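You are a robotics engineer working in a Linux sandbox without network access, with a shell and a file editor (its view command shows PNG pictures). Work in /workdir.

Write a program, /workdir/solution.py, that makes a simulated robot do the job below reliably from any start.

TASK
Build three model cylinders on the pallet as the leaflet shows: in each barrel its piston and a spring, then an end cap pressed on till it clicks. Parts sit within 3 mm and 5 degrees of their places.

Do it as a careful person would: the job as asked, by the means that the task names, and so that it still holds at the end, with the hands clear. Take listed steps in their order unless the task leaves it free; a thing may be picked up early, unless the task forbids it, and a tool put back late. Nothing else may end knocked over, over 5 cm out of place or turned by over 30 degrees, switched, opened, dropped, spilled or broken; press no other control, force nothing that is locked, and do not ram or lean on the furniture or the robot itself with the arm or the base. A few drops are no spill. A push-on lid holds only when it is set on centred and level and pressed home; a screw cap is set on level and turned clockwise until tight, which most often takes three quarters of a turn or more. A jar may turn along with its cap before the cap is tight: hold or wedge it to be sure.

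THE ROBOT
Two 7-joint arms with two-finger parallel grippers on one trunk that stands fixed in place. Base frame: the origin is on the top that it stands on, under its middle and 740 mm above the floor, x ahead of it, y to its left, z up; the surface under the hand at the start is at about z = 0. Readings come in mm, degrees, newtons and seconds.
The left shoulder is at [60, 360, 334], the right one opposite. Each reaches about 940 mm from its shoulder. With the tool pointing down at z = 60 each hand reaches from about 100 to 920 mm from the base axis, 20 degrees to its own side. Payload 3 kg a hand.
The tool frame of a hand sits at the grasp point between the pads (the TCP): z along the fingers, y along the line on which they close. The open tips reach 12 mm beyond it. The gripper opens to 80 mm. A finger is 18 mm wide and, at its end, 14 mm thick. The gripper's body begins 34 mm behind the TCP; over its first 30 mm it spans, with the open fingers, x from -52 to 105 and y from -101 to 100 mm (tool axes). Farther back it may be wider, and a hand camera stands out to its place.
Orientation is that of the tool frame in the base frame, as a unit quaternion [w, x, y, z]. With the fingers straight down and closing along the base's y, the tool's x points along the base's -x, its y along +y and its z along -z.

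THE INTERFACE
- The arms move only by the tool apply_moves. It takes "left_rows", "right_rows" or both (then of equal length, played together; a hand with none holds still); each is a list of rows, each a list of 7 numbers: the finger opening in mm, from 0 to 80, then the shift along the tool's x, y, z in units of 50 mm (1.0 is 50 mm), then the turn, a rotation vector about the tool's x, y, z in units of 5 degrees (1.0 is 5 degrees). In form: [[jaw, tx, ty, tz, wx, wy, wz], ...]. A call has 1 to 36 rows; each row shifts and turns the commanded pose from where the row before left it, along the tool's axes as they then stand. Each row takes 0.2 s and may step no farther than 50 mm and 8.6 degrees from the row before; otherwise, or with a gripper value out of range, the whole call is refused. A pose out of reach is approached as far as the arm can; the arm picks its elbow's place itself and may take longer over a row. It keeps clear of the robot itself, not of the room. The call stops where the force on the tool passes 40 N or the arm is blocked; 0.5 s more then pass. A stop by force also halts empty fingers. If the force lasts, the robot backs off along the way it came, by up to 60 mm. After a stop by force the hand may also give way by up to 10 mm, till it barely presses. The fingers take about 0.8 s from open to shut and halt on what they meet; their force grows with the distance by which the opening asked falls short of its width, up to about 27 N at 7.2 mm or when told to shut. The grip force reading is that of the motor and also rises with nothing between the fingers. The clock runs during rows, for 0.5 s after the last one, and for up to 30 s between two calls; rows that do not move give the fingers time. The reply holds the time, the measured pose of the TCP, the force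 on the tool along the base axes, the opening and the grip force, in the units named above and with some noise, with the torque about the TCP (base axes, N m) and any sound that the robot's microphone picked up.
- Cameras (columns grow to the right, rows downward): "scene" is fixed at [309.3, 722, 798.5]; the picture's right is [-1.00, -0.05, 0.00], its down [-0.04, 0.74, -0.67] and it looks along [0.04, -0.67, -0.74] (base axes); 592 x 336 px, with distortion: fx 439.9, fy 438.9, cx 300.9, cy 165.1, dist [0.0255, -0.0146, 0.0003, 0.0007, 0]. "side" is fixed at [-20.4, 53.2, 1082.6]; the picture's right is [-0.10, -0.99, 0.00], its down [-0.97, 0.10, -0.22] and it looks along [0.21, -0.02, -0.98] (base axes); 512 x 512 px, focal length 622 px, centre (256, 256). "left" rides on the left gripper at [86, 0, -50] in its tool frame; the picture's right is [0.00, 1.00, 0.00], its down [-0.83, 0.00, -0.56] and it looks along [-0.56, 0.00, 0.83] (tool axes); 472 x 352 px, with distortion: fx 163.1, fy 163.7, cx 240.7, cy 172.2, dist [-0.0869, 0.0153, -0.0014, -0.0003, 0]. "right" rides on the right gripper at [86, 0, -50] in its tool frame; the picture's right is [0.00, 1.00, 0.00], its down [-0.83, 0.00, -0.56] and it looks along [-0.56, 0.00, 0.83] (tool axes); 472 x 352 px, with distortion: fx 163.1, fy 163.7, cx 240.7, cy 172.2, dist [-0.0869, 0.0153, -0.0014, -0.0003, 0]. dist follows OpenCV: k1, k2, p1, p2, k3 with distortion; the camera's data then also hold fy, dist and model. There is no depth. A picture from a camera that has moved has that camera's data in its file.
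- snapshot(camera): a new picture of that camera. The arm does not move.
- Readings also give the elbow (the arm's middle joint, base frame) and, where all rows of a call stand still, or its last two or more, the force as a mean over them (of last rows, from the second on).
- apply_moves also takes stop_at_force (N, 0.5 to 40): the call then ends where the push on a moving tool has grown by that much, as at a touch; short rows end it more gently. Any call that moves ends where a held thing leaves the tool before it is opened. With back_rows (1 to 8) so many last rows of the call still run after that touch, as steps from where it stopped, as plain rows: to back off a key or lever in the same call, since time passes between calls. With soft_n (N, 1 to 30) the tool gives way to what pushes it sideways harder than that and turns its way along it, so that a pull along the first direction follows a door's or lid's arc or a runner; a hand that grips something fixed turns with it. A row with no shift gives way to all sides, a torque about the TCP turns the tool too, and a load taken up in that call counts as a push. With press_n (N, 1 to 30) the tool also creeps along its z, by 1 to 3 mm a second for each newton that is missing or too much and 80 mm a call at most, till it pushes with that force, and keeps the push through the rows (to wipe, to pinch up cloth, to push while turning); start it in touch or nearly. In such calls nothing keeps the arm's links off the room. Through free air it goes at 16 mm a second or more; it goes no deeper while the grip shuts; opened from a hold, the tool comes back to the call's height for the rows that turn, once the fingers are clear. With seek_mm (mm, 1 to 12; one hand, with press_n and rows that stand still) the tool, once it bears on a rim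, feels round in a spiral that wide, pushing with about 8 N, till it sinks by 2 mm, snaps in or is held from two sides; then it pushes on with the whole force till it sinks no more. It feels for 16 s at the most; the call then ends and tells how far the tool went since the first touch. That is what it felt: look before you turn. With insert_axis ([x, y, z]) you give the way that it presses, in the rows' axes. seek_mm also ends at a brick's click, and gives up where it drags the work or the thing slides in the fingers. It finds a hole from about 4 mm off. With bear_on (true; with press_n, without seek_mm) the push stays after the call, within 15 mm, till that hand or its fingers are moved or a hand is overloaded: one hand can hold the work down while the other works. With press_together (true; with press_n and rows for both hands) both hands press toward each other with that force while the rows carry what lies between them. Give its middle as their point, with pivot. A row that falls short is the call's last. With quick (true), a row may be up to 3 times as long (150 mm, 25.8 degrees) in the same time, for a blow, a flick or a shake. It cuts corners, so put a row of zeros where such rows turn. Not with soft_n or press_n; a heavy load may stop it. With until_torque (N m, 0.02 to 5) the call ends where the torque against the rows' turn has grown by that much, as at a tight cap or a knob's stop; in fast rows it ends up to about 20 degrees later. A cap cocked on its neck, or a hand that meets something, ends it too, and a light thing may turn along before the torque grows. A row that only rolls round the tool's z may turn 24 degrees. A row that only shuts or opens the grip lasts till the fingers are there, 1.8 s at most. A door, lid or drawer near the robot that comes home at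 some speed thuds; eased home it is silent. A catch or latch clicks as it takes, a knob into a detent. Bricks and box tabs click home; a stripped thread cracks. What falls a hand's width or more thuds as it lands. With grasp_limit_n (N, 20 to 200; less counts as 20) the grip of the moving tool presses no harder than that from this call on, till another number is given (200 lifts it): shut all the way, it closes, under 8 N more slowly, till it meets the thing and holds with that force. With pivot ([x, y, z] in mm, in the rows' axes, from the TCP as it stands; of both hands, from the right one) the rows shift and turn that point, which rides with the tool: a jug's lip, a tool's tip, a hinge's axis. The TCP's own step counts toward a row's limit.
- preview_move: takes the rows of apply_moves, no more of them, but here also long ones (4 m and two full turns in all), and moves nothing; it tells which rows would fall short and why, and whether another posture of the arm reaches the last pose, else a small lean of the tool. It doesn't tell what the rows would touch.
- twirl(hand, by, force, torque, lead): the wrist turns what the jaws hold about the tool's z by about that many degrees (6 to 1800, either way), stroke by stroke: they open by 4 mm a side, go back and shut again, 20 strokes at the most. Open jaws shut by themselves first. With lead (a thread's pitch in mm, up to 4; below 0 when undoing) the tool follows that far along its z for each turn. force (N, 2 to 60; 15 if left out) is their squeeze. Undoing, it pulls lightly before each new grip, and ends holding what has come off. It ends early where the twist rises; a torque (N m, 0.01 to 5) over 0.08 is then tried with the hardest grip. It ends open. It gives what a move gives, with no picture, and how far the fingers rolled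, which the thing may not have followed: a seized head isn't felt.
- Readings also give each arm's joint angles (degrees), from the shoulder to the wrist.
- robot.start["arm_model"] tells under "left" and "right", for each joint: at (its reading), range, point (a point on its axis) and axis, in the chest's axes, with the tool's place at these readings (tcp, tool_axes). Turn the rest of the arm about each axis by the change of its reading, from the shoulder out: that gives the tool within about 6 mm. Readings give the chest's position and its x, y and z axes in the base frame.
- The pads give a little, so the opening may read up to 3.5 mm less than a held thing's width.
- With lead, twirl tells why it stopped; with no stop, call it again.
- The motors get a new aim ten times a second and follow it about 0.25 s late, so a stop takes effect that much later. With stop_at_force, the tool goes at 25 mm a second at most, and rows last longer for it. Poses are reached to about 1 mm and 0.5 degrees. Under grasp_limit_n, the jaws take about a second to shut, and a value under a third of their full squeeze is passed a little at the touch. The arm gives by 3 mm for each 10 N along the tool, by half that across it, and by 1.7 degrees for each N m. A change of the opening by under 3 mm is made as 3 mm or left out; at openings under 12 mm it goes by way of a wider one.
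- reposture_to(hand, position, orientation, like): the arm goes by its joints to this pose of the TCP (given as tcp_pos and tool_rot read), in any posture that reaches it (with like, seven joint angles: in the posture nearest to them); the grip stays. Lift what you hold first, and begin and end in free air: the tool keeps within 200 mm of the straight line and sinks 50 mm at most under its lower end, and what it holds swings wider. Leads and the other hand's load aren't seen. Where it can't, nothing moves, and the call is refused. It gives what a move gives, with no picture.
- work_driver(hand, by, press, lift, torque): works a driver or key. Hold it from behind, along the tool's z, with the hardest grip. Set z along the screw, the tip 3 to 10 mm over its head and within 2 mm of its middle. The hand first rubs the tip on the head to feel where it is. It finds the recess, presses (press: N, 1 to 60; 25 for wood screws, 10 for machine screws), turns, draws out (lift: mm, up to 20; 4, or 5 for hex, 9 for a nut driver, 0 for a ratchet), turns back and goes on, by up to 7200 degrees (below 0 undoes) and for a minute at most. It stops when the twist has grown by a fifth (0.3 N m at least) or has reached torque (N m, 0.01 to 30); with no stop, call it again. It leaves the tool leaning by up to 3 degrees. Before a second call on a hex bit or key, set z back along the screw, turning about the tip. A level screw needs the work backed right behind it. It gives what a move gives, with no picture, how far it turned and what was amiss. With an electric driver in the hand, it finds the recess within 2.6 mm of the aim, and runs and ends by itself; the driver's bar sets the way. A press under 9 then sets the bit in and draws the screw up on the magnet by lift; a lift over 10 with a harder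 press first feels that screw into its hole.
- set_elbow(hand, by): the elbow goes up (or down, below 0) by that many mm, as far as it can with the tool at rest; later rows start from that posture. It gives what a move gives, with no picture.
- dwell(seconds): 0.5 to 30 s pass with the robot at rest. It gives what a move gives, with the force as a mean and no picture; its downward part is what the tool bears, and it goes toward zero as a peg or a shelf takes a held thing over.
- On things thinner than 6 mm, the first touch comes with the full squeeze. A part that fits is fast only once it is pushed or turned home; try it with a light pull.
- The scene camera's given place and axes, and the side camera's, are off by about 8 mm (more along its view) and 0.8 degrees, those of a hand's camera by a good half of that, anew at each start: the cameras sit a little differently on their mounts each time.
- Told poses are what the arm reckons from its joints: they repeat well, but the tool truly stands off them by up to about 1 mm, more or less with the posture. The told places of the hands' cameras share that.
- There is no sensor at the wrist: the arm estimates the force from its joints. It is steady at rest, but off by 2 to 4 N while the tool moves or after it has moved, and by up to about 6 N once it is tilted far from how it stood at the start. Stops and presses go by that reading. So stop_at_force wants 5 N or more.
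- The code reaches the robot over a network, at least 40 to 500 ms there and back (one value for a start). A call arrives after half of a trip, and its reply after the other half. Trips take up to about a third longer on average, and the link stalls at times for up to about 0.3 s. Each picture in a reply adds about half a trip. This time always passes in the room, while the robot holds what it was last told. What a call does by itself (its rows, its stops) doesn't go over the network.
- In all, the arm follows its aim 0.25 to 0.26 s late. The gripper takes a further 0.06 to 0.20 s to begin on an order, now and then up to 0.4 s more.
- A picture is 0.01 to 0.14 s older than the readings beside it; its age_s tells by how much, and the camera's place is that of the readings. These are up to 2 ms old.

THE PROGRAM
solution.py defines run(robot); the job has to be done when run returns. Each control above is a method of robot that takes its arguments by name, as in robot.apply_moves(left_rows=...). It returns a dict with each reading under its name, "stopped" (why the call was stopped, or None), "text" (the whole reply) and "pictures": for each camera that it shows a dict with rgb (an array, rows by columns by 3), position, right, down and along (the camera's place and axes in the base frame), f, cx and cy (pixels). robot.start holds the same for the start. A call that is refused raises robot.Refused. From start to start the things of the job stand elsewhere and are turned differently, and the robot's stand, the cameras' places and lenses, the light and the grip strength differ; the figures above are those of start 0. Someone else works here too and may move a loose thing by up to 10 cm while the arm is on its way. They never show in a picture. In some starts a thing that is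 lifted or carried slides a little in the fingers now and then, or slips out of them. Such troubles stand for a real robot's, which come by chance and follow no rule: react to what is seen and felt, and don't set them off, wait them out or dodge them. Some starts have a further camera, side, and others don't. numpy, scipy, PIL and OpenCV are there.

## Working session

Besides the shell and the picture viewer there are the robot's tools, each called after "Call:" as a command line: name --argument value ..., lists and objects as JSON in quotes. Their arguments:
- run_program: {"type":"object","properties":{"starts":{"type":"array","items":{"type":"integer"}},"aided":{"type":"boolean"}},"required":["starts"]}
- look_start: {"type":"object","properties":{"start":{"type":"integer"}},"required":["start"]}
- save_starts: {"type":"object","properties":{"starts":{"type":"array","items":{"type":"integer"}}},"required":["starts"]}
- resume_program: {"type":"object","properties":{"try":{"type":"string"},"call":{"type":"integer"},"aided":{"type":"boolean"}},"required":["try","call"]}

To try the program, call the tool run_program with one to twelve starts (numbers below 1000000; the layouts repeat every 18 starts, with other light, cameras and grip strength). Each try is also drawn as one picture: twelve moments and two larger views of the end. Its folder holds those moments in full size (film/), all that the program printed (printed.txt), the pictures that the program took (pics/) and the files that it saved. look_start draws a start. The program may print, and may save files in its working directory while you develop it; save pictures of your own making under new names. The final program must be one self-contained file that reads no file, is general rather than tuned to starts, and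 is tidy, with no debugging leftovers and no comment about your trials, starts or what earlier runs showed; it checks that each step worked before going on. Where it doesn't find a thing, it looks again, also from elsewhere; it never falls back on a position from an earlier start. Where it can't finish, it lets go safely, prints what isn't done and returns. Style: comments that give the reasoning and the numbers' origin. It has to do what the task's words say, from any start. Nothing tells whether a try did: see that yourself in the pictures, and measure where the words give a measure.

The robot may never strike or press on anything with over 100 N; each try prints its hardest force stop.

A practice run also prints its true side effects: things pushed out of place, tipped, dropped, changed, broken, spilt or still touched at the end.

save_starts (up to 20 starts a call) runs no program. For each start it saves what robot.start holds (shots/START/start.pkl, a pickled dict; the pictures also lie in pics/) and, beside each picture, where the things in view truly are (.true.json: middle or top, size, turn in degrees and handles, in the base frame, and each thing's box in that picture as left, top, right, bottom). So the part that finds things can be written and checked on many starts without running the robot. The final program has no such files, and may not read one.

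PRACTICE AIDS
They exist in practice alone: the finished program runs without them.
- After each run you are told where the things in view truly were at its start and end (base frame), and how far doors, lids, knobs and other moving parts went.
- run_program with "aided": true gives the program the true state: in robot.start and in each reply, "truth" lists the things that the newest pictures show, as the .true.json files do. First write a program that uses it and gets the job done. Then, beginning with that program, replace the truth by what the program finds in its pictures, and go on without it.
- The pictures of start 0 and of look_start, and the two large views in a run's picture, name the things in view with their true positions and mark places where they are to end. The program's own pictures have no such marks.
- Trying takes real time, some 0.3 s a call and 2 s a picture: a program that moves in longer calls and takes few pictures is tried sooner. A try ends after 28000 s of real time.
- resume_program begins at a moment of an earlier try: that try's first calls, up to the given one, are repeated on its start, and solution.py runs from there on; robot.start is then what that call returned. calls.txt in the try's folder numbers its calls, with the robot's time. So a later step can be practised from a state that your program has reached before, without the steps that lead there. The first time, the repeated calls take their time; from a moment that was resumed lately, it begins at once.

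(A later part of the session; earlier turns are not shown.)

```bash
cd /workdir && L(){ awk -F'[][]' -v a=$2 -v b=$3 '$2>=a && $2<=b' runs/012_start$1/log.txt | grep -v " look " | sed 's/ q \[[^]]*\]//; s/stopped in row/STOP/; s/ (left hand)//; s/ (right hand)//; s/the force on the tool changed by as much as was asked.*/touch/' | cut -c1-210; }; L 6 150 190; echo; L 3 174 184; echo; L 7 140 151;  L 7 250 260
```

```text
[150]    apply l 19 [210.7, 32.5, 128.4] F [-0.4, -1.1, 1.7] w 9.0 t 212.4 STOP 3: touch
[150] lower piston short 34.1 STOP 3: touch
[151]    apply l 1 [210.6, 33.1, 139.0] F [-0.2, -0.1, -0.4] w 9.0 t 213.3  
[153]    apply l 3 [272.7, -27.3, 149.4] F [-1.7, -1.8, -0.4] w 9.0 t 214.7  
[155]    apply l 5 [219.7, 44.0, 130.8] F [-0.5, 2.3, 1.6] w 9.0 t 216.5  
[157]    apply l 3 [220.9, 43.8, 130.3] F [-0.4, 1.1, 6.3] w 9.0 t 218.0  
[158]    apply l 3 [220.4, 43.9, 129.9] F [0.5, 1.6, 10.9] w 9.0 t 219.2  
[159]    apply l 3 [221.1, 43.3, 129.0] F [-0.2, 1.1, 14.6] w 9.0 t 220.5  
[160]    apply l 3 [220.5, 44.4, 128.1] F [0.0, 1.8, 13.7] w 9.0 t 221.7  
[161]    apply l 18 [219.7, 45.7, 122.5] F [-0.1, -0.5, -0.1] w 9.2 t 223.3 STOP 5: touch
[161] lower piston short 28.2 STOP 5: touch
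[162]    apply l 2 [219.6, 45.6, 139.0] F [0.9, 0.8, -0.8] w 9.2 t 224.4  
[164]    apply l 3 [282.7, -16.1, 149.9] F [-0.1, -0.8, 0.2] w 9.2 t 225.8  
[165] EVENT slid brass piston [ 1.  -0.6 -8.4] tilt 1 [115.0, 160.0]
[166]    apply l 6 [215.3, 35.6, 122.3] F [-0.8, 0.0, 1.4] w 9.2 t 227.8  
[168]    apply l 3 [216.0, 34.9, 121.7] F [-2.4, 0.4, 9.0] w 9.2 t 229.3  
[169]    apply l 3 [215.7, 35.4, 121.6] F [-3.0, 0.0, 15.3] w 9.2 t 230.6  
[170]    apply l 3 [215.8, 35.0, 121.2] F [-3.3, -1.1, 19.7] w 9.2 t 231.8  
[171]    apply l 3 [216.2, 35.0, 120.9] F [-3.3, -1.6, 22.0] w 9.2 t 233.0  
[172]    apply l 15 [215.7, 34.6, 107.9] F [-0.6, 0.4, 5.2] w 9.2 t 235.2 STOP 8: touch
[172] lower piston short 15.9 STOP 8: touch
[173]    apply l 3 [215.3, 35.1, 129.3] F [-0.1, -0.6, -0.2] w 9.2 t 236.4  
[175]    apply l 3 [276.3, -24.6, 150.2] F [-0.7, 0.2, 0.4] w 9.2 t 238.1  
[176] EVENT slid brass piston [  0.9  -0.1 -13.7] tilt 1 [129.0, 174.0]
[177]    apply l 6 [215.7, 34.3, 108.3] F [-1.6, -0.1, 0.3] w 9.2 t 240.3  
[179]    apply l 3 [217.4, 32.6, 107.9] F [-3.6, 0.0, 10.1] w 9.2 t 241.8  
[180]    apply l 3 [217.2, 33.8, 107.9] F [-3.7, 3.7, 19.7] w 9.2 t 243.0  
[181]    apply l 3 [216.8, 33.5, 107.6] F [-3.5, 6.7, 33.9] w 9.2 t 244.3  
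[182]    apply l 3 [217.3, 32.3, 107.7] F [-0.3, -0.7, 7.7] w 9.2 t 245.6 STOP 3: the force on the tool passed its limit at 45 N (the readings are from after the  
[182] EVENT STOP 3: the force on the tool passed its limit at 45 N (the readings are from after the stop); the commanded pose is now the measured one []
[183]    apply l 8 [217.5, 32.3, 107.7] F [-1.0, -0.8, 5.4] w 9.2 t 246.7 STOP 2: touch
[183] lower piston short 15.69 STOP 2: touch
[184]    apply l 1 [216.8, 33.1, 116.4] F [0.2, -0.9, -0.8] w 9.2 t 247.5  
[186]    apply l 10 [366.8, 10.2, 33.7] F [-0.6, 0.6, -0.1] w 9.2 t 252.9  
[187]    apply l 8 [366.9, 8.9, 20.7] F [-1.1, 0.1, 2.0] w 9.2 t 255.3 STOP 8: touch
[188]    apply l 1 [366.8, 10.1, 20.7] F [-0.6, 0.0, 1.2] w 20.2 t 256.4  
[189]    apply l 3 [367.2, 10.0, 80.8] F [-0.2, 1.3, -1.4] w 20.2 t 257.6  
[190] grasp brass piston [365.9   9.8   0. ] left -20 0 1

[174]    apply l 3 [300.3, -139.1, 111.3] F [0.0, -1.0, -1.5] w 24.0 t 233.1  
[175]    apply l 3 [299.1, -139.8, 64.1] F [0.3, -1.3, 0.4] w 24.0 t 234.3  
[177]    apply l 8 [300.8, -139.5, 42.9] F [1.2, -0.7, 1.3] w 24.0 t 236.6  
[179]    apply l 1 [300.7, -139.5, 42.8] F [1.1, -0.9, 1.5] w 9.0 t 237.9  
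[182]    apply l 8 [380.1, -84.0, 149.9] F [0.0, -1.7, 0.4] w 0.0 t 240.1 STOP 8: the held thing left the tool; the commanded pose is now the measured one ['heard: thud']
[182] EVENT STOP 8: the held thing left the tool; the commanded pose is now the measured one ['heard: thud']
[183]    dwell r 0 [290.4, -410.2, 720.0] F [0.8, 4.0, -0.5] w 24.0 t 242.7  
[184] EVENT dropped at [379.4 -84.7 107. ] [('silver cylinder barrel', [319.0, -23.0, 63.0], 0), ('brass rod piston', [446.0, -89.0, 9.0], 102)]

[141]    apply l 3 [195.8, -110.9, 112.4] F [-1.1, -0.7, 1.6] w 24.5 t 188.8  
[142]    apply l 3 [196.0, -112.9, 64.4] F [0.4, 1.1, 1.9] w 24.5 t 190.1  
[144]    apply l 8 [195.5, -111.6, 42.4] F [0.1, 0.4, 1.1] w 24.5 t 192.7  
[146]    apply l 1 [195.4, -111.6, 42.6] F [0.1, 0.6, 1.1] w 9.0 t 194.3  
[149]    apply l 12 [278.2, -38.6, 150.2] F [0.2, -0.4, 1.5] w 0.0 t 197.3 STOP 8: the held thing left the tool; the commanded pose is now the measured one ['heard: thud']
[149] EVENT STOP 8: the held thing left the tool; the commanded pose is now the measured one ['heard: thud']
[150]    dwell r 0 [289.7, -412.1, 718.7] F [2.7, 0.2, 1.1] w 79.9 t 200.0  
[151] EVENT dropped at [278.6 -38.9 107.8] [('black cylinder barrel', [261.0, -23.0, 63.0], 0), ('silver cylinder barrel', [319.0, -23.0, 63.0], 0), ('brass rod piston', [251.0, -69.0, 36.0], 0), ('build pallet
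[250]    apply l 3 [178.9, -88.4, 111.9] F [0.8, -0.8, 1.5] w 24.1 t 380.8  
[251]    apply l 3 [177.8, -87.8, 64.4] F [0.5, 0.5, 4.3] w 24.1 t 382.1  
[253]    apply l 8 [177.6, -87.8, 42.1] F [0.3, -0.3, 1.6] w 24.1 t 384.7  
[255]    apply l 1 [177.6, -87.9, 42.4] F [0.4, -0.2, 1.8] w 9.0 t 386.2  
[258]    apply l 12 [273.6, -97.1, 149.5] F [0.4, -0.1, 1.7] w 0.0 t 388.8 STOP 7: the held thing left the tool; the commanded pose is now the measured one ['heard: thud']
[258] EVENT STOP 7: the held thing left the tool; the commanded pose is now the measured one ['heard: thud']
[259]    dwell r 0 [290.7, -407.7, 720.9] F [0.9, -1.0, 0.5] w 20.0 t 391.5  
[260] EVENT dropped at [273.6 -97.  107.4] [('black cylinder barrel', [261.0, -23.0, 63.0], 0), ('nylon rod piston', [261.0, -23.0, 73.0], 0), ('silver cylinder barrel', [319.0, -23.0, 63.0], 0), ('brass rod pi
```

```bash
cd /workdir && cat > dev/L <<'E'
#!/bin/bash
# L rundir from to [width]
awk -F'[][]' -v a=$2 -v b=$3 '$2>=a && $2<=b' /workdir/runs/$1/log.txt | grep -v " look " | sed 's/stopped in row/STOP/; s/ (left hand)//; s/ (right hand)//; s/the force on the tool changed by as much as was asked.*/touch/; s/ hand would fall short//; s/   apply//; s/, / /g' | cut -c1-${4:-150}
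E
chmod +x dev/L; for s in 2 3 5 9 13; do echo "== $s"; grep -E "grasp|preview" runs/012_start$s/log.txt | sed 's/ hand would fall short//' | cut -c1-130 | awk '{k=$2$3$4$5$6$7$8; if(k==p){n++}else{if(n)print "   x"n; n=0; print}; p=k}' | head -40; done
```

```text
== 2
[60] grasp red barrel [423. 101.   0.] left -20 0 1
[83] grasp black barrel [ 321. -223.    0.] left -20 0 1
[106] grasp silver barrel [ 254. -251.    0.] left -50 0 1
[132] grasp brass piston [ 381. -122.    0.] left -30 0 1
[155]   preview left: row 5, 6, 7 (row 5: the arm would meet the other arm; short by 15.0 mm and 3.0 degrees; no clear posture rea
   x1
[157]   preview left: row 7 (row 7: the arm would meet the robot's body; short by 23.0 mm and 0.0 degrees; no clear posture reache
   x7
[167] grasp nylon piston [ 143. -246.    0.] right 40 53 13
[185]   preview left: row 6, 7, 8 (row 6: the arm would meet the other arm; short by 4.0 mm and 1.0 degrees; no clear posture reac
   x7
[193] grasp nylon piston [ 140.  -224.7    0. ] left -90 -8 13
[208]   preview left: row 5, 6, 7 (row 5: the arm would meet the other arm; short by 4.0 mm and 8.0 degrees; no clear posture reac
   x2
[211]   preview left: row 1, 2 (row 1: the arm would meet the other arm; short by 3.0 mm and 5.0 degrees; no clear posture reaches
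[212]   preview left: row 5, 6, 7 (row 5: the arm would meet the other arm; short by 3.0 mm and 12.0 degrees; no clear posture rea
[213]   preview left: row 1, 2 (row 1: the arm would meet the other arm; short by 3.0 mm and 4.0 degrees; no clear posture reaches
[214]   preview left: row 5, 6, 7 (row 5: the arm would meet the other arm; short by 4.0 mm and 8.0 degrees; no clear posture reac
   x1
[216] grasp nylon piston [ 140.  -224.7    0. ] left -90 -8 13
[231]   preview left: row 1, 2 (row 1: the arm would meet the other arm; short by 4.0 mm and 7.0 degrees; no clear posture reaches
[232]   preview left: row 5, 6, 7 (row 5: the arm would meet the other arm; short by 4.0 mm and 10.0 degrees; no clear posture rea
   x1
[234]   preview left: row 1, 2 (row 1: the arm would meet the other arm; short by 4.0 mm and 5.0 degrees; no clear posture reaches
[235]   preview left: row 5, 6, 7 (row 5: the arm would meet the other arm; short by 3.0 mm and 13.0 degrees; no clear posture rea
[236]   preview left: row 1, 2 (row 1: the arm would meet the other arm; short by 4.0 mm and 3.0 degrees; no clear posture reaches
   x1
[238]   preview left: row 5, 6, 7 (row 5: the arm would meet the other arm; short by 4.0 mm and 10.0 degrees; no clear posture rea
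[239] grasp nylon piston [ 140.  -224.7    0. ] left -90 -8 13
[254]   preview left: row 2 (row 2: the arm would meet the robot's body; short by 53.0 mm and 1.0 degrees; no clear posture reache
[255]   preview left: row 1, 2 (row 1: the arm would meet the other arm; short by 2.0 mm and 4.0 degrees; another posture of the a
   x1
[257]   preview left: row 2 (row 2: the arm would meet the robot's body; short by 57.0 mm and 1.0 degrees; no clear posture reache
[258]   preview left: row 5, 6, 7 (row 5: the arm would meet the other arm; short by 2.0 mm and 7.0 degrees; no clear posture reac
[259]   preview left: row 2 (row 2: the arm would meet the other arm; short by 64.0 mm and 2.0 degrees; another posture of the arm
   x1
[261]   preview left: row 1, 2 (row 1: the arm would meet the other arm; short by 2.0 mm and 4.0 degrees; another posture of the a
[262] grasp nylon piston [ 140.  -224.7    0. ] left -90 -8 13
[277]   preview left: row 5, 6, 7 (row 5: the arm would meet the other arm; short by 4.0 mm and 7.0 degrees; no clear posture reac
   x2
== 3
[62] grasp red barrel [303. 184.   0.] right 60 0 1
[88] grasp black barrel [395. -85.   0.] right 0 0 1
[116] grasp silver barrel [ 269. -202.    0.] left -60 0 1
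[138] grasp brass piston [417. -13.   0.] left -30 0 1
[164] grasp nylon piston [94. 50.  0.] right 40 53 13
[170] grasp brass piston [ 300. -140.    0.] left -50 0 1
[211] grasp spring [ 500. -227.    0.] right 10 0 1
[239] grasp cap [422. 203.   0.] left -20 0 1
== 5
[62] grasp red barrel [170. 167.   0.] right 80 0 1
[68] grasp red barrel [244. 199.   0.] right 60 0 1
[91] grasp black barrel [ 464. -262.    0.] right 30 0 1
[115] grasp silver barrel [ 168. -111.    0.] left -80 0 1
[137]   preview left: row 7 (row 7: the arm would meet the robot's body; short by 69.0 mm and 0.0 degrees; no clear posture reache
   x1
[139] grasp brass piston [ 209. -223.    0.] left -70 0 1
[161] grasp nylon piston [393. -82.   0.] left 0 0 1
[189] grasp brass piston [77. 58.  0.] right 50 53 13
[200]   preview right: row 6, 7 (row 6: the arm would meet the robot's body; short by 69.0 mm and 0.0 degrees; no clear posture re
[206]   preview right: row 1 (row 1: the arm would meet the robot's body; short by 111.0 mm and 0.0 degrees; another posture of th
[207]   preview right: row 1, 2, 3, 4, 5, 6, 7, 8, 9 (row 1: the arm would meet the robot's body; short by 137.0 mm and 0.0 degree
[208]   preview right: row 1, 2 (row 1: the arm would meet the robot's body; short by 30.0 mm and 31.0 degrees; another posture of
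[209]   preview right: row 1 (row 1: the arm would meet the robot's body; short by 111.0 mm and 0.0 degrees; another posture of th
[210]   preview right: row 1, 2, 3, 4, 5, 6, 7, 8, 9 (row 1: the arm would meet the robot's body; short by 137.0 mm and 0.0 degree
[211]   preview right: row 1 (row 1: the arm would meet the robot's body; short by 111.0 mm and 0.0 degrees; another posture of th
   x1
[213]   preview right: row 1, 2, 3, 4, 5, 6, 7, 8, 9 (row 1: the arm would meet the robot's body; short by 137.0 mm and 0.0 degree
[214]   preview right: row 1, 2 (row 1: the arm would meet the robot's body; short by 30.0 mm and 31.0 degrees; another posture of
[215]   preview right: row 1 (row 1: the arm would meet the robot's body; short by 111.0 mm and 0.0 degrees; another posture of th
[216]   preview right: row 1, 2, 3, 4, 5, 6, 7, 8, 9 (row 1: the arm would meet the robot's body; short by 137.0 mm and 0.0 degree
[217]   preview right: row 1 (row 1: the arm would meet the robot's body; short by 111.0 mm and 0.0 degrees; another posture of th
[218]   preview right: row 1, 2, 3 (row 1: the arm would meet the robot's body; short by 28.0 mm and 27.0 degrees; another posture
[219]   preview right: row 1 (row 1: the arm would meet the robot's body; short by 111.0 mm and 0.0 degrees; another posture of th
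   x2
[222] grasp spring [282. 252.   0.] right 50 0 1
[223]   preview right: row 1 (row 1: the arm would meet the robot's body; short by 111.0 mm and 0.0 degrees; another posture of th
   x3
[229] grasp spring [282. 252.   0.] right 50 0 1
[230]   preview right: row 1 (row 1: the arm would meet the robot's body; short by 111.0 mm and 0.0 degrees; another posture of th
   x3
[236] grasp spring [282. 252.   0.] right 50 0 1
[237]   preview right: row 1 (row 1: the arm would meet the robot's body; short by 111.0 mm and 0.0 degrees; another posture of th
   x3
[243] grasp spring [282. 252.   0.] right 50 0 1
[244]   preview right: row 1 (row 1: the arm would meet the robot's body; short by 111.0 mm and 0.0 degrees; another posture of th
   x3
[250] grasp spring [282. 252.   0.] right 50 0 1
[251]   preview right: row 1 (row 1: the arm would meet the robot's body; short by 111.0 mm and 0.0 degrees; another posture of th
   x3
== 9
[62] grasp red barrel [418. 180.   0.] right 30 0 1
[69] grasp red barrel [430. 242.   0.] right 30 0 1
[95] grasp black barrel [300. -44.   0.] right 60 0 1
[123] grasp silver barrel [ 236. -218.    0.] left -50 0 1
[148] grasp brass piston [361. 330.   0.] right 50 0 1
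[170] grasp nylon piston [ 492. -140.    0.] right 60 -15 13
[185] grasp nylon piston [ 460.  -146.5    0. ] right 20 0 1
[212] grasp brass piston [ 329. -221.    0.] left -50 0 1
[240] grasp spring [173. 202.   0.] right 0 0 1
[265] grasp spring [403. 436.   0.] left 10 0 1
[291] grasp spring [188.  49.   0.] right 160 15 13
   x9
[347] grasp cap [291. 326.   0.] right 50 0 1
[375] grasp cap [ 301. -150.    0.] left -50 0 1
== 13
[61] grasp red barrel [402.  47.   0.] left -10 0 1
[85] grasp black barrel [ 378. -259.    0.] left -40 0 1
[109] grasp silver barrel [ 352. -450.    0.] right -10 8 13
[116] grasp silver barrel [ 434. -444.    0.] right -10 0 1
[120] grasp silver barrel [ 449. -443.    0.] right -10 0 1
[144] grasp brass piston [391. 147.   0.] left -20 0 1
[172] grasp nylon piston [425. -76.   0.] right 30 0 1
[194] grasp brass piston [119. -36.   0.] right 20 48 13
[212]   preview left: row 3, 4, 5, 6, 7 (row 3: the arm would meet the other arm; short by 39.0 mm and 2.0 degrees; no clear postu
```

```bash
cd /workdir && dev/L 012_start6 60 92
```

```text
[60]  l 25 [289.1 409.7 719.6] F [-0.3 -0.2 0.3] w 80.1 q [4 -57 -3 113 -10 94 10] t 94.0  
[61]  r 8 [440.1 -361.9 370.7] F [0.1 0.7 -1.0] w 80.1 q [16 -32 -14 143 -8 68 7] t 96.3  
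[62] grasp red barrel [ 92. 159.   0.] right 110 0 1
[63]  r 22 [94.5 159.7 115.1] F [-0.6 0.5 0.2] w 49.9 q [65 17 19 133 -12 30 -15] t 102.0  
[65]  r 1 [92.2 158.7 97.3] F [1.7 0.4 -0.1] w 49.9 q [66 20 18 133 -13 28 -13] t 103.0  
[66]  r 3 [91.7 159.4 51.8] F [0.0 1.1 -1.0] w 49.9 q [68 26 15 131 -17 23 -11] t 104.3  
[68]  r 9 [91.8 158.4 26.9] F [0.6 1.5 -0.2] w 49.9 q [70 30 13 130 -19 20 -9] t 106.9  
[70]  r 1 [91.8 158.5 27.1] F [0.5 1.4 0.1] w 35.4 q [70 30 13 130 -19 20 -9] t 108.7  
[73]  r 17 [271.8 93.8 150.2] F [-1.0 0.9 -1.8] w 35.4 q [55 9 9 137 -3 33 22] t 113.2  
[75]  r 7 [210.7 33.6 88.0] F [-2.2 1.3 0.3] w 35.4 q [56 9 11 152 -5 18 27] t 115.4  
[77]  r 3 [210.0 32.5 86.4] F [-0.4 -0.2 -0.3] w 35.4 q [56 9 11 152 -5 18 27] t 116.9  
[78]  r 3 [210.1 33.2 86.6] F [-0.8 0.2 -0.2] w 35.4 q [56 9 11 152 -5 18 27] t 118.1  
[79]  r 8 [210.4 33.6 74.2] F [-0.4 -0.2 1.1] w 35.4 q [60 12 7 151 -5 16 27] t 120.7 STOP 8: touch
[79] lower barrel short 0.3 STOP 8: touch
[80]  r 1 [210.4 33.6 74.1] F [-0.4 0.2 0.5] w 46.4 q [60 12 7 151 -5 16 27] t 121.8  
[81]  r 3 [210.3 32.8 134.3] F [-0.7 1.5 -3.6] w 46.4 q [58 1 10 152 0 26 23] t 123.0  
[83]  r 3 [272.7 94.5 109.2] F [-2.4 -0.7 -0.1] w 46.4 q [56 15 7 136 -4 28 23] t 124.4  
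[84] SEATED ('red barrel' array([0. 1. 0.]) 0)
[85]  r 26 [289.9 -411.6 719.3] F [-1.2 0.5 -0.9] w 46.4 q [16 -58 -6 113 -17 96 17] t 131.5  
[86]  l 9 [440.0 360.0 369.8] F [-0.5 -0.9 2.0] w 80.1 q [10 -31 -9 143 -5 67 4] t 134.1  
[87] grasp black barrel [ 129. -106.    0.] left -190 0 1
[88]  l 26 [127.6 -104.1 115.5] F [-0.1 0.3 1.0] w 49.9 q [65 10 15 143 -6 26 -103] t 141.0  
[90]  l 1 [129.0 -106.2 97.0] F [-0.1 0.1 1.4] w 49.9 q [68 13 11 142 -7 24 -103] t 142.1  
[91]  l 3 [129.5 -105.9 52.0] F [-0.7 0.0 -0.1] w 49.9 q [69 21 9 141 -10 17 -100] t 143.3  
```

```bash
cd /workdir && ls -la . src dev && wc -l src/* && cat src/00_head.py src/20_vision.py
```

```text
.:
total 80
drwxr-xr-x  9 agent agent  4096 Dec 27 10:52 .
drwxr-xr-x 22 root  root   4096 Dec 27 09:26 ..
drwxr-xr-x  2 agent agent  4096 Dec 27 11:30 dev
drwxr-xr-x  2 agent agent  4096 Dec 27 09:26 pics
drwxr-xr-x 30 agent agent  4096 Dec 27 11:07 runs
drwxr-xr-x 20 agent agent  4096 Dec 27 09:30 shots
-rw-r--r--  1 agent agent 42783 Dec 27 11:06 solution.py
drwxr-xr-x  2 agent agent  4096 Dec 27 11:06 src
drwxr-xr-x  3 agent agent  4096 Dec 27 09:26 start0
drwxr-xr-x  2 agent agent  4096 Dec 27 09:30 view

dev:
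total 92
drwxr-xr-x 2 agent agent  4096 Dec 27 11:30 .
drwxr-xr-x 9 agent agent  4096 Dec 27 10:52 ..
-rwxr-xr-x 1 agent agent   335 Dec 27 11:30 L
-rw-r--r-- 1 agent agent   369 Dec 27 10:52 build.py
-rw-r--r-- 1 agent agent  1034 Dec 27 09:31 common.py
-rw-r--r-- 1 agent agent   750 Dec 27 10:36 mont.py
-rw-r--r-- 1 agent agent  1458 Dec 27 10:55 plan_test.py
-rw-r--r-- 1 agent agent   935 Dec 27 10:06 post.py
-rw-r--r-- 1 agent agent  1134 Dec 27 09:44 prof.py
-rw-r--r-- 1 agent agent   472 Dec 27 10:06 reach.py
-rw-r--r-- 1 agent agent   585 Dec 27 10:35 reach2.py
-rw-r--r-- 1 agent agent 37624 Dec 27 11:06 sol.py
-rw-r--r-- 1 agent agent  3942 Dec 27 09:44 v0.py
-rw-r--r-- 1 agent agent  3700 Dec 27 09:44 xlib.py

src:
total 60
drwxr-xr-x 2 agent agent  4096 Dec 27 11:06 .
drwxr-xr-x 9 agent agent  4096 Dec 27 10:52 ..
-rw-r--r-- 1 agent agent  6338 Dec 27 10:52 00_head.py
-rw-r--r-- 1 agent agent   154 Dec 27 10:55 20_vision.py
-rw-r--r-- 1 agent agent  8122 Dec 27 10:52 30_arm.py
-rw-r--r-- 1 agent agent  7017 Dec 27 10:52 40_room.py
-rw-r--r-- 1 agent agent 15993 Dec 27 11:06 50_job.py
-rw-r--r-- 1 agent agent  2562 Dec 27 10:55 90_log.py
-rw-r--r-- 1 agent agent  2595 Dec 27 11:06 91_aided.py
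  185 src/00_head.py
    6 src/20_vision.py
  197 src/30_arm.py
  161 src/40_room.py
  366 src/50_job.py
   45 src/90_log.py
   44 src/91_aided.py
 1004 total
"""Build three model cylinders on the pallet, as the leaflet shows.

Units are mm, degrees and newtons. Places are in the robot's base frame,
whose z = 0 is the table top, unless they are said to be in the tool frame.
"""
from collections import namedtuple
from dataclasses import dataclass, field
from itertools import product

import cv2
import numpy as np
from scipy import ndimage
from scipy.optimize import least_squares
from scipy.spatial.transform import Rotation

UP = np.array([0.0, 0.0, 1.0])

# --------------------------------------------------------------------------
# The kit
# --------------------------------------------------------------------------

# Every part is a stack of cylinders (radius, bottom, top), counted from its
# foot. `bore` is the radius of the opening in its top. `grip` is the height
# of the TCP over the foot with the fingers straight down: as deep as it can
# be while the tips, 12 mm lower, still clear what the part is put into.
# `width` is the diameter between the pads there.
Shape = namedtuple("Shape", "name stack bore grip width")
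BARREL = Shape("barrel", ((18.0, 0.0, 32.0),), 13.0, 27.0, 36.0)
PISTON = Shape("piston", ((12.3, 0.0, 8.0), (5.0, 8.0, 44.0)), 0.0, 42.5, 10.0)
SPRING = Shape("spring", ((8.4, 0.0, 17.0),), 6.8, 17.0, 16.8)
CAP = Shape("cap", ((12.0, 0.0, 2.5), (18.0, 2.5, 12.0)), 5.7, 15.0, 36.0)

SHAPE_OF = {
    "red barrel": BARREL, "black barrel": BARREL, "silver barrel": BARREL,
    "brass piston": PISTON, "nylon piston": PISTON,
    "spring": SPRING, "cap": CAP,
}

# The leaflet's plan. The pallet's own x points away from its orange strip,
# its y to the left of that; the fourth pocket, (29, 53), stays empty. The
# leaflet's steps go layer by layer: all barrels, all pistons, and so on.
PLAN = (
    ((-29.0, 53.0), ("red barrel", "brass piston", "spring", "cap")),
    ((-29.0, -53.0), ("black barrel", "nylon piston", "spring", "cap")),
    ((29.0, -53.0), ("silver barrel", "brass piston", "spring", "cap")),
)

# The pallet is a block of 110 x 160 mm with pockets 6 mm deep. SEAT is the
# height of each part's foot in a finished cylinder: on the pocket's floor,
# on the barrel's 4 mm floor, on the piston's disc, and with the cap's
# shoulder on the barrel's rim.
PALLET_TOP = 53.3
PALLET_HALF = np.array([55.0, 80.0])
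SEAT = {BARREL: 47.0, PISTON: 51.0, SPRING: 59.0, CAP: 76.5}

# The leaflet stands like a tent: 420 mm wide, 265 mm high, its ridge 134 mm
# and its rear foot 193 mm behind its front edge.
LEAFLET_HALF = 210.0
LEAFLET_RIDGE = np.array([134.0, 0.0, 265.0])
LEAFLET_REAR = np.array([193.0, 0.0, 0.0])


@dataclass(eq=False)
class Part:
    """A part, with the middle of its foot and the way from there to its top."""
    kind: str
    foot: np.ndarray
    axis: np.ndarray = field(default_factory=UP.copy)

    @property
    def shape(self):
        return SHAPE_OF[self.kind]

    @property
    def height(self):
        return self.shape.stack[-1][2]

    @property
    def middle(self):
        return self.foot + self.axis * self.height / 2

    @property
    def standing(self):
        return self.axis[2] > 0.95

    def moved(self, rot, shift):
        return Part(self.kind, rot @ self.foot + shift, rot @ self.axis)

    def ring(self, radius, height, count):
        """Points on a circle round the axis, and their outward directions."""
        across = np.cross(self.axis, np.eye(3)[np.abs(self.axis).argmin()])
        across = unit(across)
        turn = np.linspace(0, 2 * np.pi, count, endpoint=False)[:, None]
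        out = np.cos(turn) * across + np.sin(turn) * np.cross(self.axis, across)
        return self.foot + height * self.axis + radius * out, out

    def hull(self):
        """Points on the outside, at most 10 mm apart."""
        return np.vstack([
            self.ring(radius, height, 16)[0]
            for radius, bottom, top in self.shape.stack
            for height in np.linspace(bottom, top, int((top - bottom) / 10) + 2)])


@dataclass(eq=False)
class Site:
    """One pocket of the pallet, what belongs in it and what is in it."""
    offset: tuple
    kinds: tuple
    parts: list = field(default_factory=list)


# --------------------------------------------------------------------------
# Geometry
# --------------------------------------------------------------------------

def unit(vector):
    return vector / np.linalg.norm(vector, axis=-1, keepdims=True)


def turn_by(degrees):
    """The rotation matrix of a rotation vector."""
    return cv2.Rodrigues(np.radians(np.asarray(degrees, float)))[0]


def turn_of(rot):
    """The rotation vector of a rotation matrix."""
    return np.degrees(Rotation.from_matrix(rot).as_rotvec())


def bearing(vector):
    return np.degrees(np.arctan2(vector[1], vector[0]))


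def wrapped(angle):
    return (angle + 180) % 360 - 180


def flat(point):
    return np.array([point[0], point[1], 0.0])


class Frame(namedtuple("Frame", "origin yaw")):
    """Where a thing that stands level is, and how it is turned."""

    def place(self, points):
        return np.asarray(points) @ turn_by(UP * self.yaw).T + self.origin


class Pose(namedtuple("Pose", "pos yaw pitch")):
    """A tool pose whose closing line is level.

    At yaw 0 and pitch 0 the fingers point down and the camera is on the
    robot's side. A positive pitch raises the camera and swings the
    fingertips under it. Yaw isn't wrapped, so that it tells how the last
    joint is wound.
    """

    @property
    def rot(self):
        return turn_by(UP * self.yaw) @ turn_by([0, 180 + self.pitch, 0])

    def shifted(self, by):
        return self._replace(pos=self.pos + by)

    def backed(self, by):
        return self.shifted(-by * self.rot[:, 2])

    def at_height(self, z):
        return self.shifted((z - self.pos[2]) * UP)

    def toward(self, other, share):
        return Pose(*(a + (b - a) * share for a, b in zip(self, other)))


def subdivided(path, step, turn):
    """The poses after path[0], at most `step` mm and `turn` degrees apart."""
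    poses = []
    for a, b in zip(path, path[1:]):
        count = max(np.linalg.norm(b.pos - a.pos) / step,
                    np.hypot(b.yaw - a.yaw, b.pitch - a.pitch) / turn)
        count = max(1, int(np.ceil(count)))
        poses += [a.toward(b, (i + 1) / count) for i in range(count)]
    return poses


class View:
    def __init__(self, picture, arm):
        self.picture, self.arm = picture, arm
        self.tool_pos, self.tool_rot = arm.pos, arm.rot
```

```bash
cd /workdir && cat src/30_arm.py src/40_room.py
```

```text
# --------------------------------------------------------------------------
# One arm
# --------------------------------------------------------------------------

CAMERA_AT = np.array([86.0, 0.0, -50.0])    # tool frame, as documented
ROWS_PER_CALL = 36
ROW_TURN = 8.0                              # a row may turn 8.6 degrees


def tip_depth(pitch):
    """How far the lowest corner of a finger (18 wide, 12 long) is under the TCP."""
    angle = np.radians(pitch)
    return 12 * np.cos(angle) + 9 * abs(np.sin(angle))


def aimed(camera, yaw, pitch):
    """The tool pose that puts the hand's camera at the given point."""
    pose = Pose(np.asarray(camera, float), yaw, pitch)
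    return pose.shifted(-pose.rot @ CAMERA_AT)


class Arm:
    """Moves one arm, and knows which poses it can take with ease."""

    def __init__(self, robot, name):
        self.robot, self.name = robot, name
        self.side = 1 if name == "left" else -1
        self.reply = robot.start
        self.jaw = float(np.clip(self.read("grip_width"), 0, 80))
        self.held = None                # a Part in the tool frame
        self.lens_fix = np.zeros(6)     # see View
        self.pallet = None              # the pallet's Frame as this arm reckons
        self.parked = False
        model = robot.start["arm_model"][name]
        self.model = {key: np.array(value, float) for key, value in model.items()}
        self.chest = np.array(robot.start["chest position"], float)
        self.shoulder = self.chest + self.model["point"][1]

    def read(self, what):
        return self.reply[f"{self.name}_{what}"]

    @property
    def pos(self):
        return np.array(self.read("tcp_pos"), float)

    @property
    def rot(self):
        return Rotation.from_quat(np.roll(self.read("tool_rot"), -1)).as_matrix()

    @property
    def pose(self):
        rot = self.rot
        # The last joint tells which turn of the yaw the hand is in.
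        wound = self.azimuth(self.pos) + self.side * self.read("joint angles")[6]
        yaw = wound + wrapped(bearing(rot[:, 1]) - 90 - wound)
        return Pose(self.pos, yaw, np.degrees(np.arctan2(rot[2, 0], -rot[2, 2])))

    def azimuth(self, point):
        return bearing(point - self.shoulder)

    def radius(self, point):
        return np.linalg.norm(flat(point - self.shoulder))

    def windings(self, yaw, point):
        """The turns of this yaw that the last joint (-209 to 119) allows there."""
        return [turn for turn in wrapped(yaw) + np.array([-360, 0, 360])
                if -195 <= self.side * (turn - self.azimuth(point)) <= 105]

    # ---- kinematics

    def chain(self, angles):
        """The joints' points and axes, and the tool's place and axes."""
        rot, shift, points, axes = np.eye(3), self.chest, [], []
        for point, axis, by in zip(self.model["point"], self.model["axis"],
                                   angles - self.model["at"]):
            points.append(rot @ point + shift)
            axes.append(rot @ unit(axis))
            turn = turn_by(axes[-1] * by)
            rot, shift = turn @ rot, turn @ (shift - points[-1]) + points[-1]
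        return (np.array(points), np.array(axes), rot @ self.model["tcp"] + shift,
                rot @ self.model["tool_axes"].T)

    def posture(self, pose):
        """Joint angles and points for the pose with the elbow up, or None."""
        goal = pose.rot
        azimuth = self.azimuth(pose.backed(200).pos)
        angles = np.array([-self.side * azimuth, 20, 0, 130, 0, 40,
                           self.side * (pose.yaw - azimuth)])
        free = [0, 1, 3, 4, 5, 6]       # joint 3 at zero keeps the elbow up
        for _ in range(40):
            points, axes, pos, rot = self.chain(angles)
            # 300 mm weigh as much as a radian.
            miss = np.r_[(pose.pos - pos) / 300, np.radians(turn_of(goal @ rot.T))]
            if np.linalg.norm(miss) < 0.005:
                return angles, points
            rates = np.c_[np.cross(axes, pos - points) / 300, axes][free]
            step = rates @ np.linalg.solve(rates.T @ rates + 0.001 * np.eye(6), miss)
            angles[free] += np.degrees(step) / max(1, np.abs(step).max() / 0.4)
        return None

    def strain(self, angles):
        """0 for an easy posture, 1 and more where a joint is nearly at its end.

        Near an end the arm swings its elbow out or flips its wrist, and then
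        its links are no longer where they were planned to be. Joint 4 counts
        as straight at 30 degrees, and joint 5 as flipping at 110.
        """
        low, high = self.model["range"].T.copy()
        low[3], low[4], high[4] = 30, -110, 110
        room = np.minimum(angles - low, high - angles).min()
        return max(0.0, (14 - room) / 10)

    # ---- commands

    def rows(self, poses):
        pos, rot, rows = self.pos, self.rot, []
        for pose in poses:
            rows.append([self.jaw, *(rot.T @ (pose.pos - pos) / 50),
                         *(turn_of(rot.T @ pose.rot) / 5)])
            pos, rot = pose.pos, pose.rot
        return [[float(value) for value in row] for row in rows]

    def play(self, rows, **options):
        """Play rows; True unless something stopped them."""
        for first in range(0, len(rows), ROWS_PER_CALL):
            batch = {f"{self.name}_rows": rows[first:first + ROWS_PER_CALL]}
            self.reply = self.robot.apply_moves(**batch, **options)
            if self.reply["stopped"]:
                return False
        return True

    def follow(self, path, step=40.0):
        """Go through the poses; True if the last one was reached."""
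        poses, last = [], self.pose
        for pose in path:
            poses += subdivided([last, pose], step, ROW_TURN)
            last = pose
        self.parked = False
        done = self.play(self.rows(poses))
        return done and np.linalg.norm(self.pos - last.pos) < 5

    def allows(self, path):
        """Whether the robot's own check passes the path."""
        poses = subdivided([self.pose, *path], 200, 45)[:ROWS_PER_CALL]
        reply = self.robot.preview_move(**{f"{self.name}_rows": self.rows(poses)})
        return "fall short" not in reply["text"]

    def slide(self, shifts, step, **options):
        """Shift the tool by each of `shifts` in turn, without turning it."""
        rows = []
        for shift in shifts:
            count = max(1, int(np.ceil(np.linalg.norm(shift) / step)))
            move = self.rot.T @ shift / count / 50
            rows += [[self.jaw, *map(float, move), 0.0, 0.0, 0.0]] * count
        return self.play(rows, **options)

    def open_to(self, width):
        self.jaw = float(width)
        self.slide([np.zeros(3)], 1)

    def line_up(self, goal):
        """Bring the TCP within 0.3 mm of the upright line through `goal`.

        Joint friction swallows small steps, and leaves an error that depends
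        on the way the arm last went. So each correction is made on a short
        way up, and ends going down, as the insertion will.
        """
        for _ in range(4):
            miss = goal - self.pos
            if np.linalg.norm(miss[:2]) < 0.3:
                return True
            if not self.slide([miss + 6 * UP, -6 * UP, np.zeros(3)], 6):
                return False
        return True

    def holds(self):
        """The pads give, so a held part reads up to 3.5 mm under its width."""
        return -4.5 < self.read("grip_width") - self.held.shape.width < 1.5

    def carried(self):
        """The held part in the base frame."""
        return self.held.moved(self.rot, self.pos)

    def take(self, part):
        """Note the part, given in the base frame, as being in the hand."""
        self.held = part.moved(self.rot.T, -self.rot.T @ self.pos)

    def placing(self, foot, yaw, pitch):
        """The pose that puts the held part's foot at the given point."""
        pose = Pose(foot, yaw, pitch)
        return pose.shifted(-pose.rot @ self.held.foot)

    def look(self):
        picture = self.robot.snapshot(camera=self.name)["pictures"][self.name]
        return View(picture, self)


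# --------------------------------------------------------------------------
# Keeping clear of things
# --------------------------------------------------------------------------

CLEAR = 4.0         # least room between the hand and anything else
ROOMY = 15.0        # more room than this is no better


def hand_boxes(jaw):
    """Boxes (low corner, high corner) in the tool frame that hold the hand.

    The documented span, x -52 to 105 and y +-101, is filled only by a narrow
    plug and the camera; the body between them is 66 mm thick, and 50 mm at
    its ends. The fingers bend outward above their pads.
    """
    half = jaw / 2
    boxes = [((-33, -69, -130), (33, 69, -34)),         # body
             ((-25, -102, -130), (25, 102, -34)),
             ((-52, -18, -130), (0, 18, -45)),          # plug
             ((0, -22, -110), (88, 22, -40)),           # camera
             ((0, -22, -110), (106, 22, -56)),
             ((0, -22, -110), (118, 22, -68)),
             ((-50, -50, -260), (50, 50, -100))]        # wrist
    for inner, outer, width, back, front in ((half, half + 14, 9, -7, 12),
                                             (half, half + 27, 11, -34, -7)):
        boxes += [((-width, inner, back), (width, outer, front)),
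                  ((-width, -outer, back), (width, -inner, front))]
    return np.array(boxes, float)


def balls(points, radius):
    return np.c_[points, np.full(len(points), float(radius))]


def lattice(corner, *sides, spacing):
    """Points that fill the parallelogram or box spanned by `sides`."""
    shares = [np.linspace(0, 1, int(np.linalg.norm(side) / spacing) + 2)
              for side in sides]
    return np.array(corner) + np.array(list(product(*shares))) @ np.array(sides)


def pallet_balls(pallet):
    """The block's top, and the flat plate, 100 x 200 mm, that it is bolted to."""
    x, y = PALLET_HALF - 3
    top = lattice((-x, -y, PALLET_TOP - 3), (2 * x, 0, 0), (0, 2 * y, 0), spacing=7)
    plate = lattice((-48, -98, 8), (96, 0, 0), (0, 196, 0), spacing=7)
    return balls(pallet.place(np.vstack([top, plate])), 4)


def leaflet_balls(leaflet):
    """Its two slopes, with 4 mm to spare for the doubt about where it stands."""
    width = np.array([0, 2 * LEAFLET_HALF, 0])
    inset = np.array([5, -LEAFLET_HALF, 0])
    front = lattice(inset, width, LEAFLET_RIDGE, spacing=12)
    rear = lattice(LEAFLET_REAR - width / 2, width, LEAFLET_RIDGE - LEAFLET_REAR,
                   spacing=12)
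    return balls(leaflet.place(np.vstack([front, rear])), 9)


def robot_balls(arms):
    """The arms' feet and the post between them, grown by the berth that the
    robot keeps from itself, so that few plans fail its own check."""
    found = [(0, 0, 0, 62), (30, 0, 98, 52), (55, 0, 98, 48), (0, 0, 60, 52)]
    found += [(0, 0, z, 60) for z in range(100, 400, 30)]
    for arm in arms:
        x, y, _ = arm.shoulder
        found += [(x, y, z, 96) for z in (0, 20)]
        found += [(x, y, z, 84) for z in range(50, 400, 25)]
    return np.array(found, float)


def clearance(pose, jaw, obstacles, held=None):
    """The room between the hand, with what it holds, and the obstacles (balls).

    The table is allowed as near as 2 mm, which grasps of low parts need.
    """
    boxes = hand_boxes(jaw)
    if held is not None:
        hull = held.hull()
        boxes = np.vstack([boxes, [[hull.min(0), hull.max(0)]]])
    middle, half = boxes.mean(1), (boxes[:, 1] - boxes[:, 0]) / 2
    rot = pose.rot
    lowest = pose.pos[2] + middle @ rot[2] - half @ np.abs(rot[2])
    if lowest[:len(boxes) - (held is not None)].min() < 2:
        return 0.0
    local = (obstacles[:, :3] - pose.pos) @ rot
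    spare = obstacles[:, 3:] + ROOMY
    near = ((local > boxes[:, 0].min(0) - spare)
            & (local < boxes[:, 1].max(0) + spare)).all(1)
    gaps = np.maximum(np.abs(local[near, None] - middle) - half, 0)
    gaps = np.linalg.norm(gaps, axis=2) - obstacles[near, 3:]
    return gaps.min(initial=ROOMY)


class Room:
    """What stands on the table, and how an arm gets past it."""

    def __init__(self, arms):
        self.robot = robot_balls(arms)
        self.fixtures = np.zeros((0, 4))
        self.loose = []
        self.sites = [Site(*entry) for entry in PLAN]

    def obstacles(self, but=()):
        parts = self.loose + [part for site in self.sites for part in site.parts]
        hulls = [balls(part.hull(), 1.5) for part in parts if part not in but]
        return np.vstack([self.robot, self.fixtures, *hulls])

    def strain(self, arm, pose):
        """The arm's strain at the pose; infinite if its wrist would hit something."""
        found = arm.posture(pose)
        if found is None:
            return np.inf
        angles, points = found
        elbow, wrist, flange = points[3], points[5], points[6]
        # The links near the wrist are up to 130 mm thick.
        for point in (wrist, (wrist + flange) / 2, wrist + (elbow - wrist) / 3):
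            gaps = np.linalg.norm(self.fixtures[:, :3] - point, axis=1)
            if min(point[2], gaps.min(initial=np.inf)) < 85:
                return np.inf
        return arm.strain(angles)

    def is_free(self, arm, path, obstacles):
        return all(clearance(pose, arm.jaw, obstacles, arm.held) >= CLEAR
                   for pose in subdivided(path, 20, 10))

    def route(self, arm, goal):
        """A path to the goal: up, round the shoulder, and down. None if none.

        Going round the shoulder keeps the joints between their values at the
        two ends. The lowest height carries a piston 10 mm over the cylinders,
        the highest over the leaflet.
        """
        start, obstacles = arm.pose, self.obstacles()
        if np.linalg.norm(start.pos - goal.pos) < 130 and abs(start.yaw - goal.yaw) < 30:
            low = min(start.pos[2], goal.pos[2])
            if low > 55 and self.is_free(arm, [start, goal], obstacles):
                return [goal]
        for height in (150, 200, 260, 330):
            first, last = (self.risen(pose, height) for pose in (start, goal))
            arc = [first]
            for share in np.linspace(0, 1, 5)[1:]:
                pose = first.toward(last, share)
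                radius, azimuth = (
                    measure(first.pos) * (1 - share) + measure(last.pos) * share
                    for measure in (arm.radius, arm.azimuth))
                pos = flat(arm.shoulder) + turn_by(UP * azimuth) @ [radius, 0, pose.pos[2]]
                arc.append(pose._replace(pos=pos))
            if (self.is_free(arm, arc + [goal], obstacles)
                    and max(self.strain(arm, pose) for pose in arc[1:]) < 1.2):
                return arc + [goal]
        return None

    @staticmethod
    def risen(pose, height):
        """The pose, drawn back along the fingers to at least that height."""
        rise = max(0.0, height - pose.pos[2])
        back = min(rise / np.cos(np.radians(pose.pitch)), 80)
        return pose.backed(back).at_height(pose.pos[2] + rise)
```

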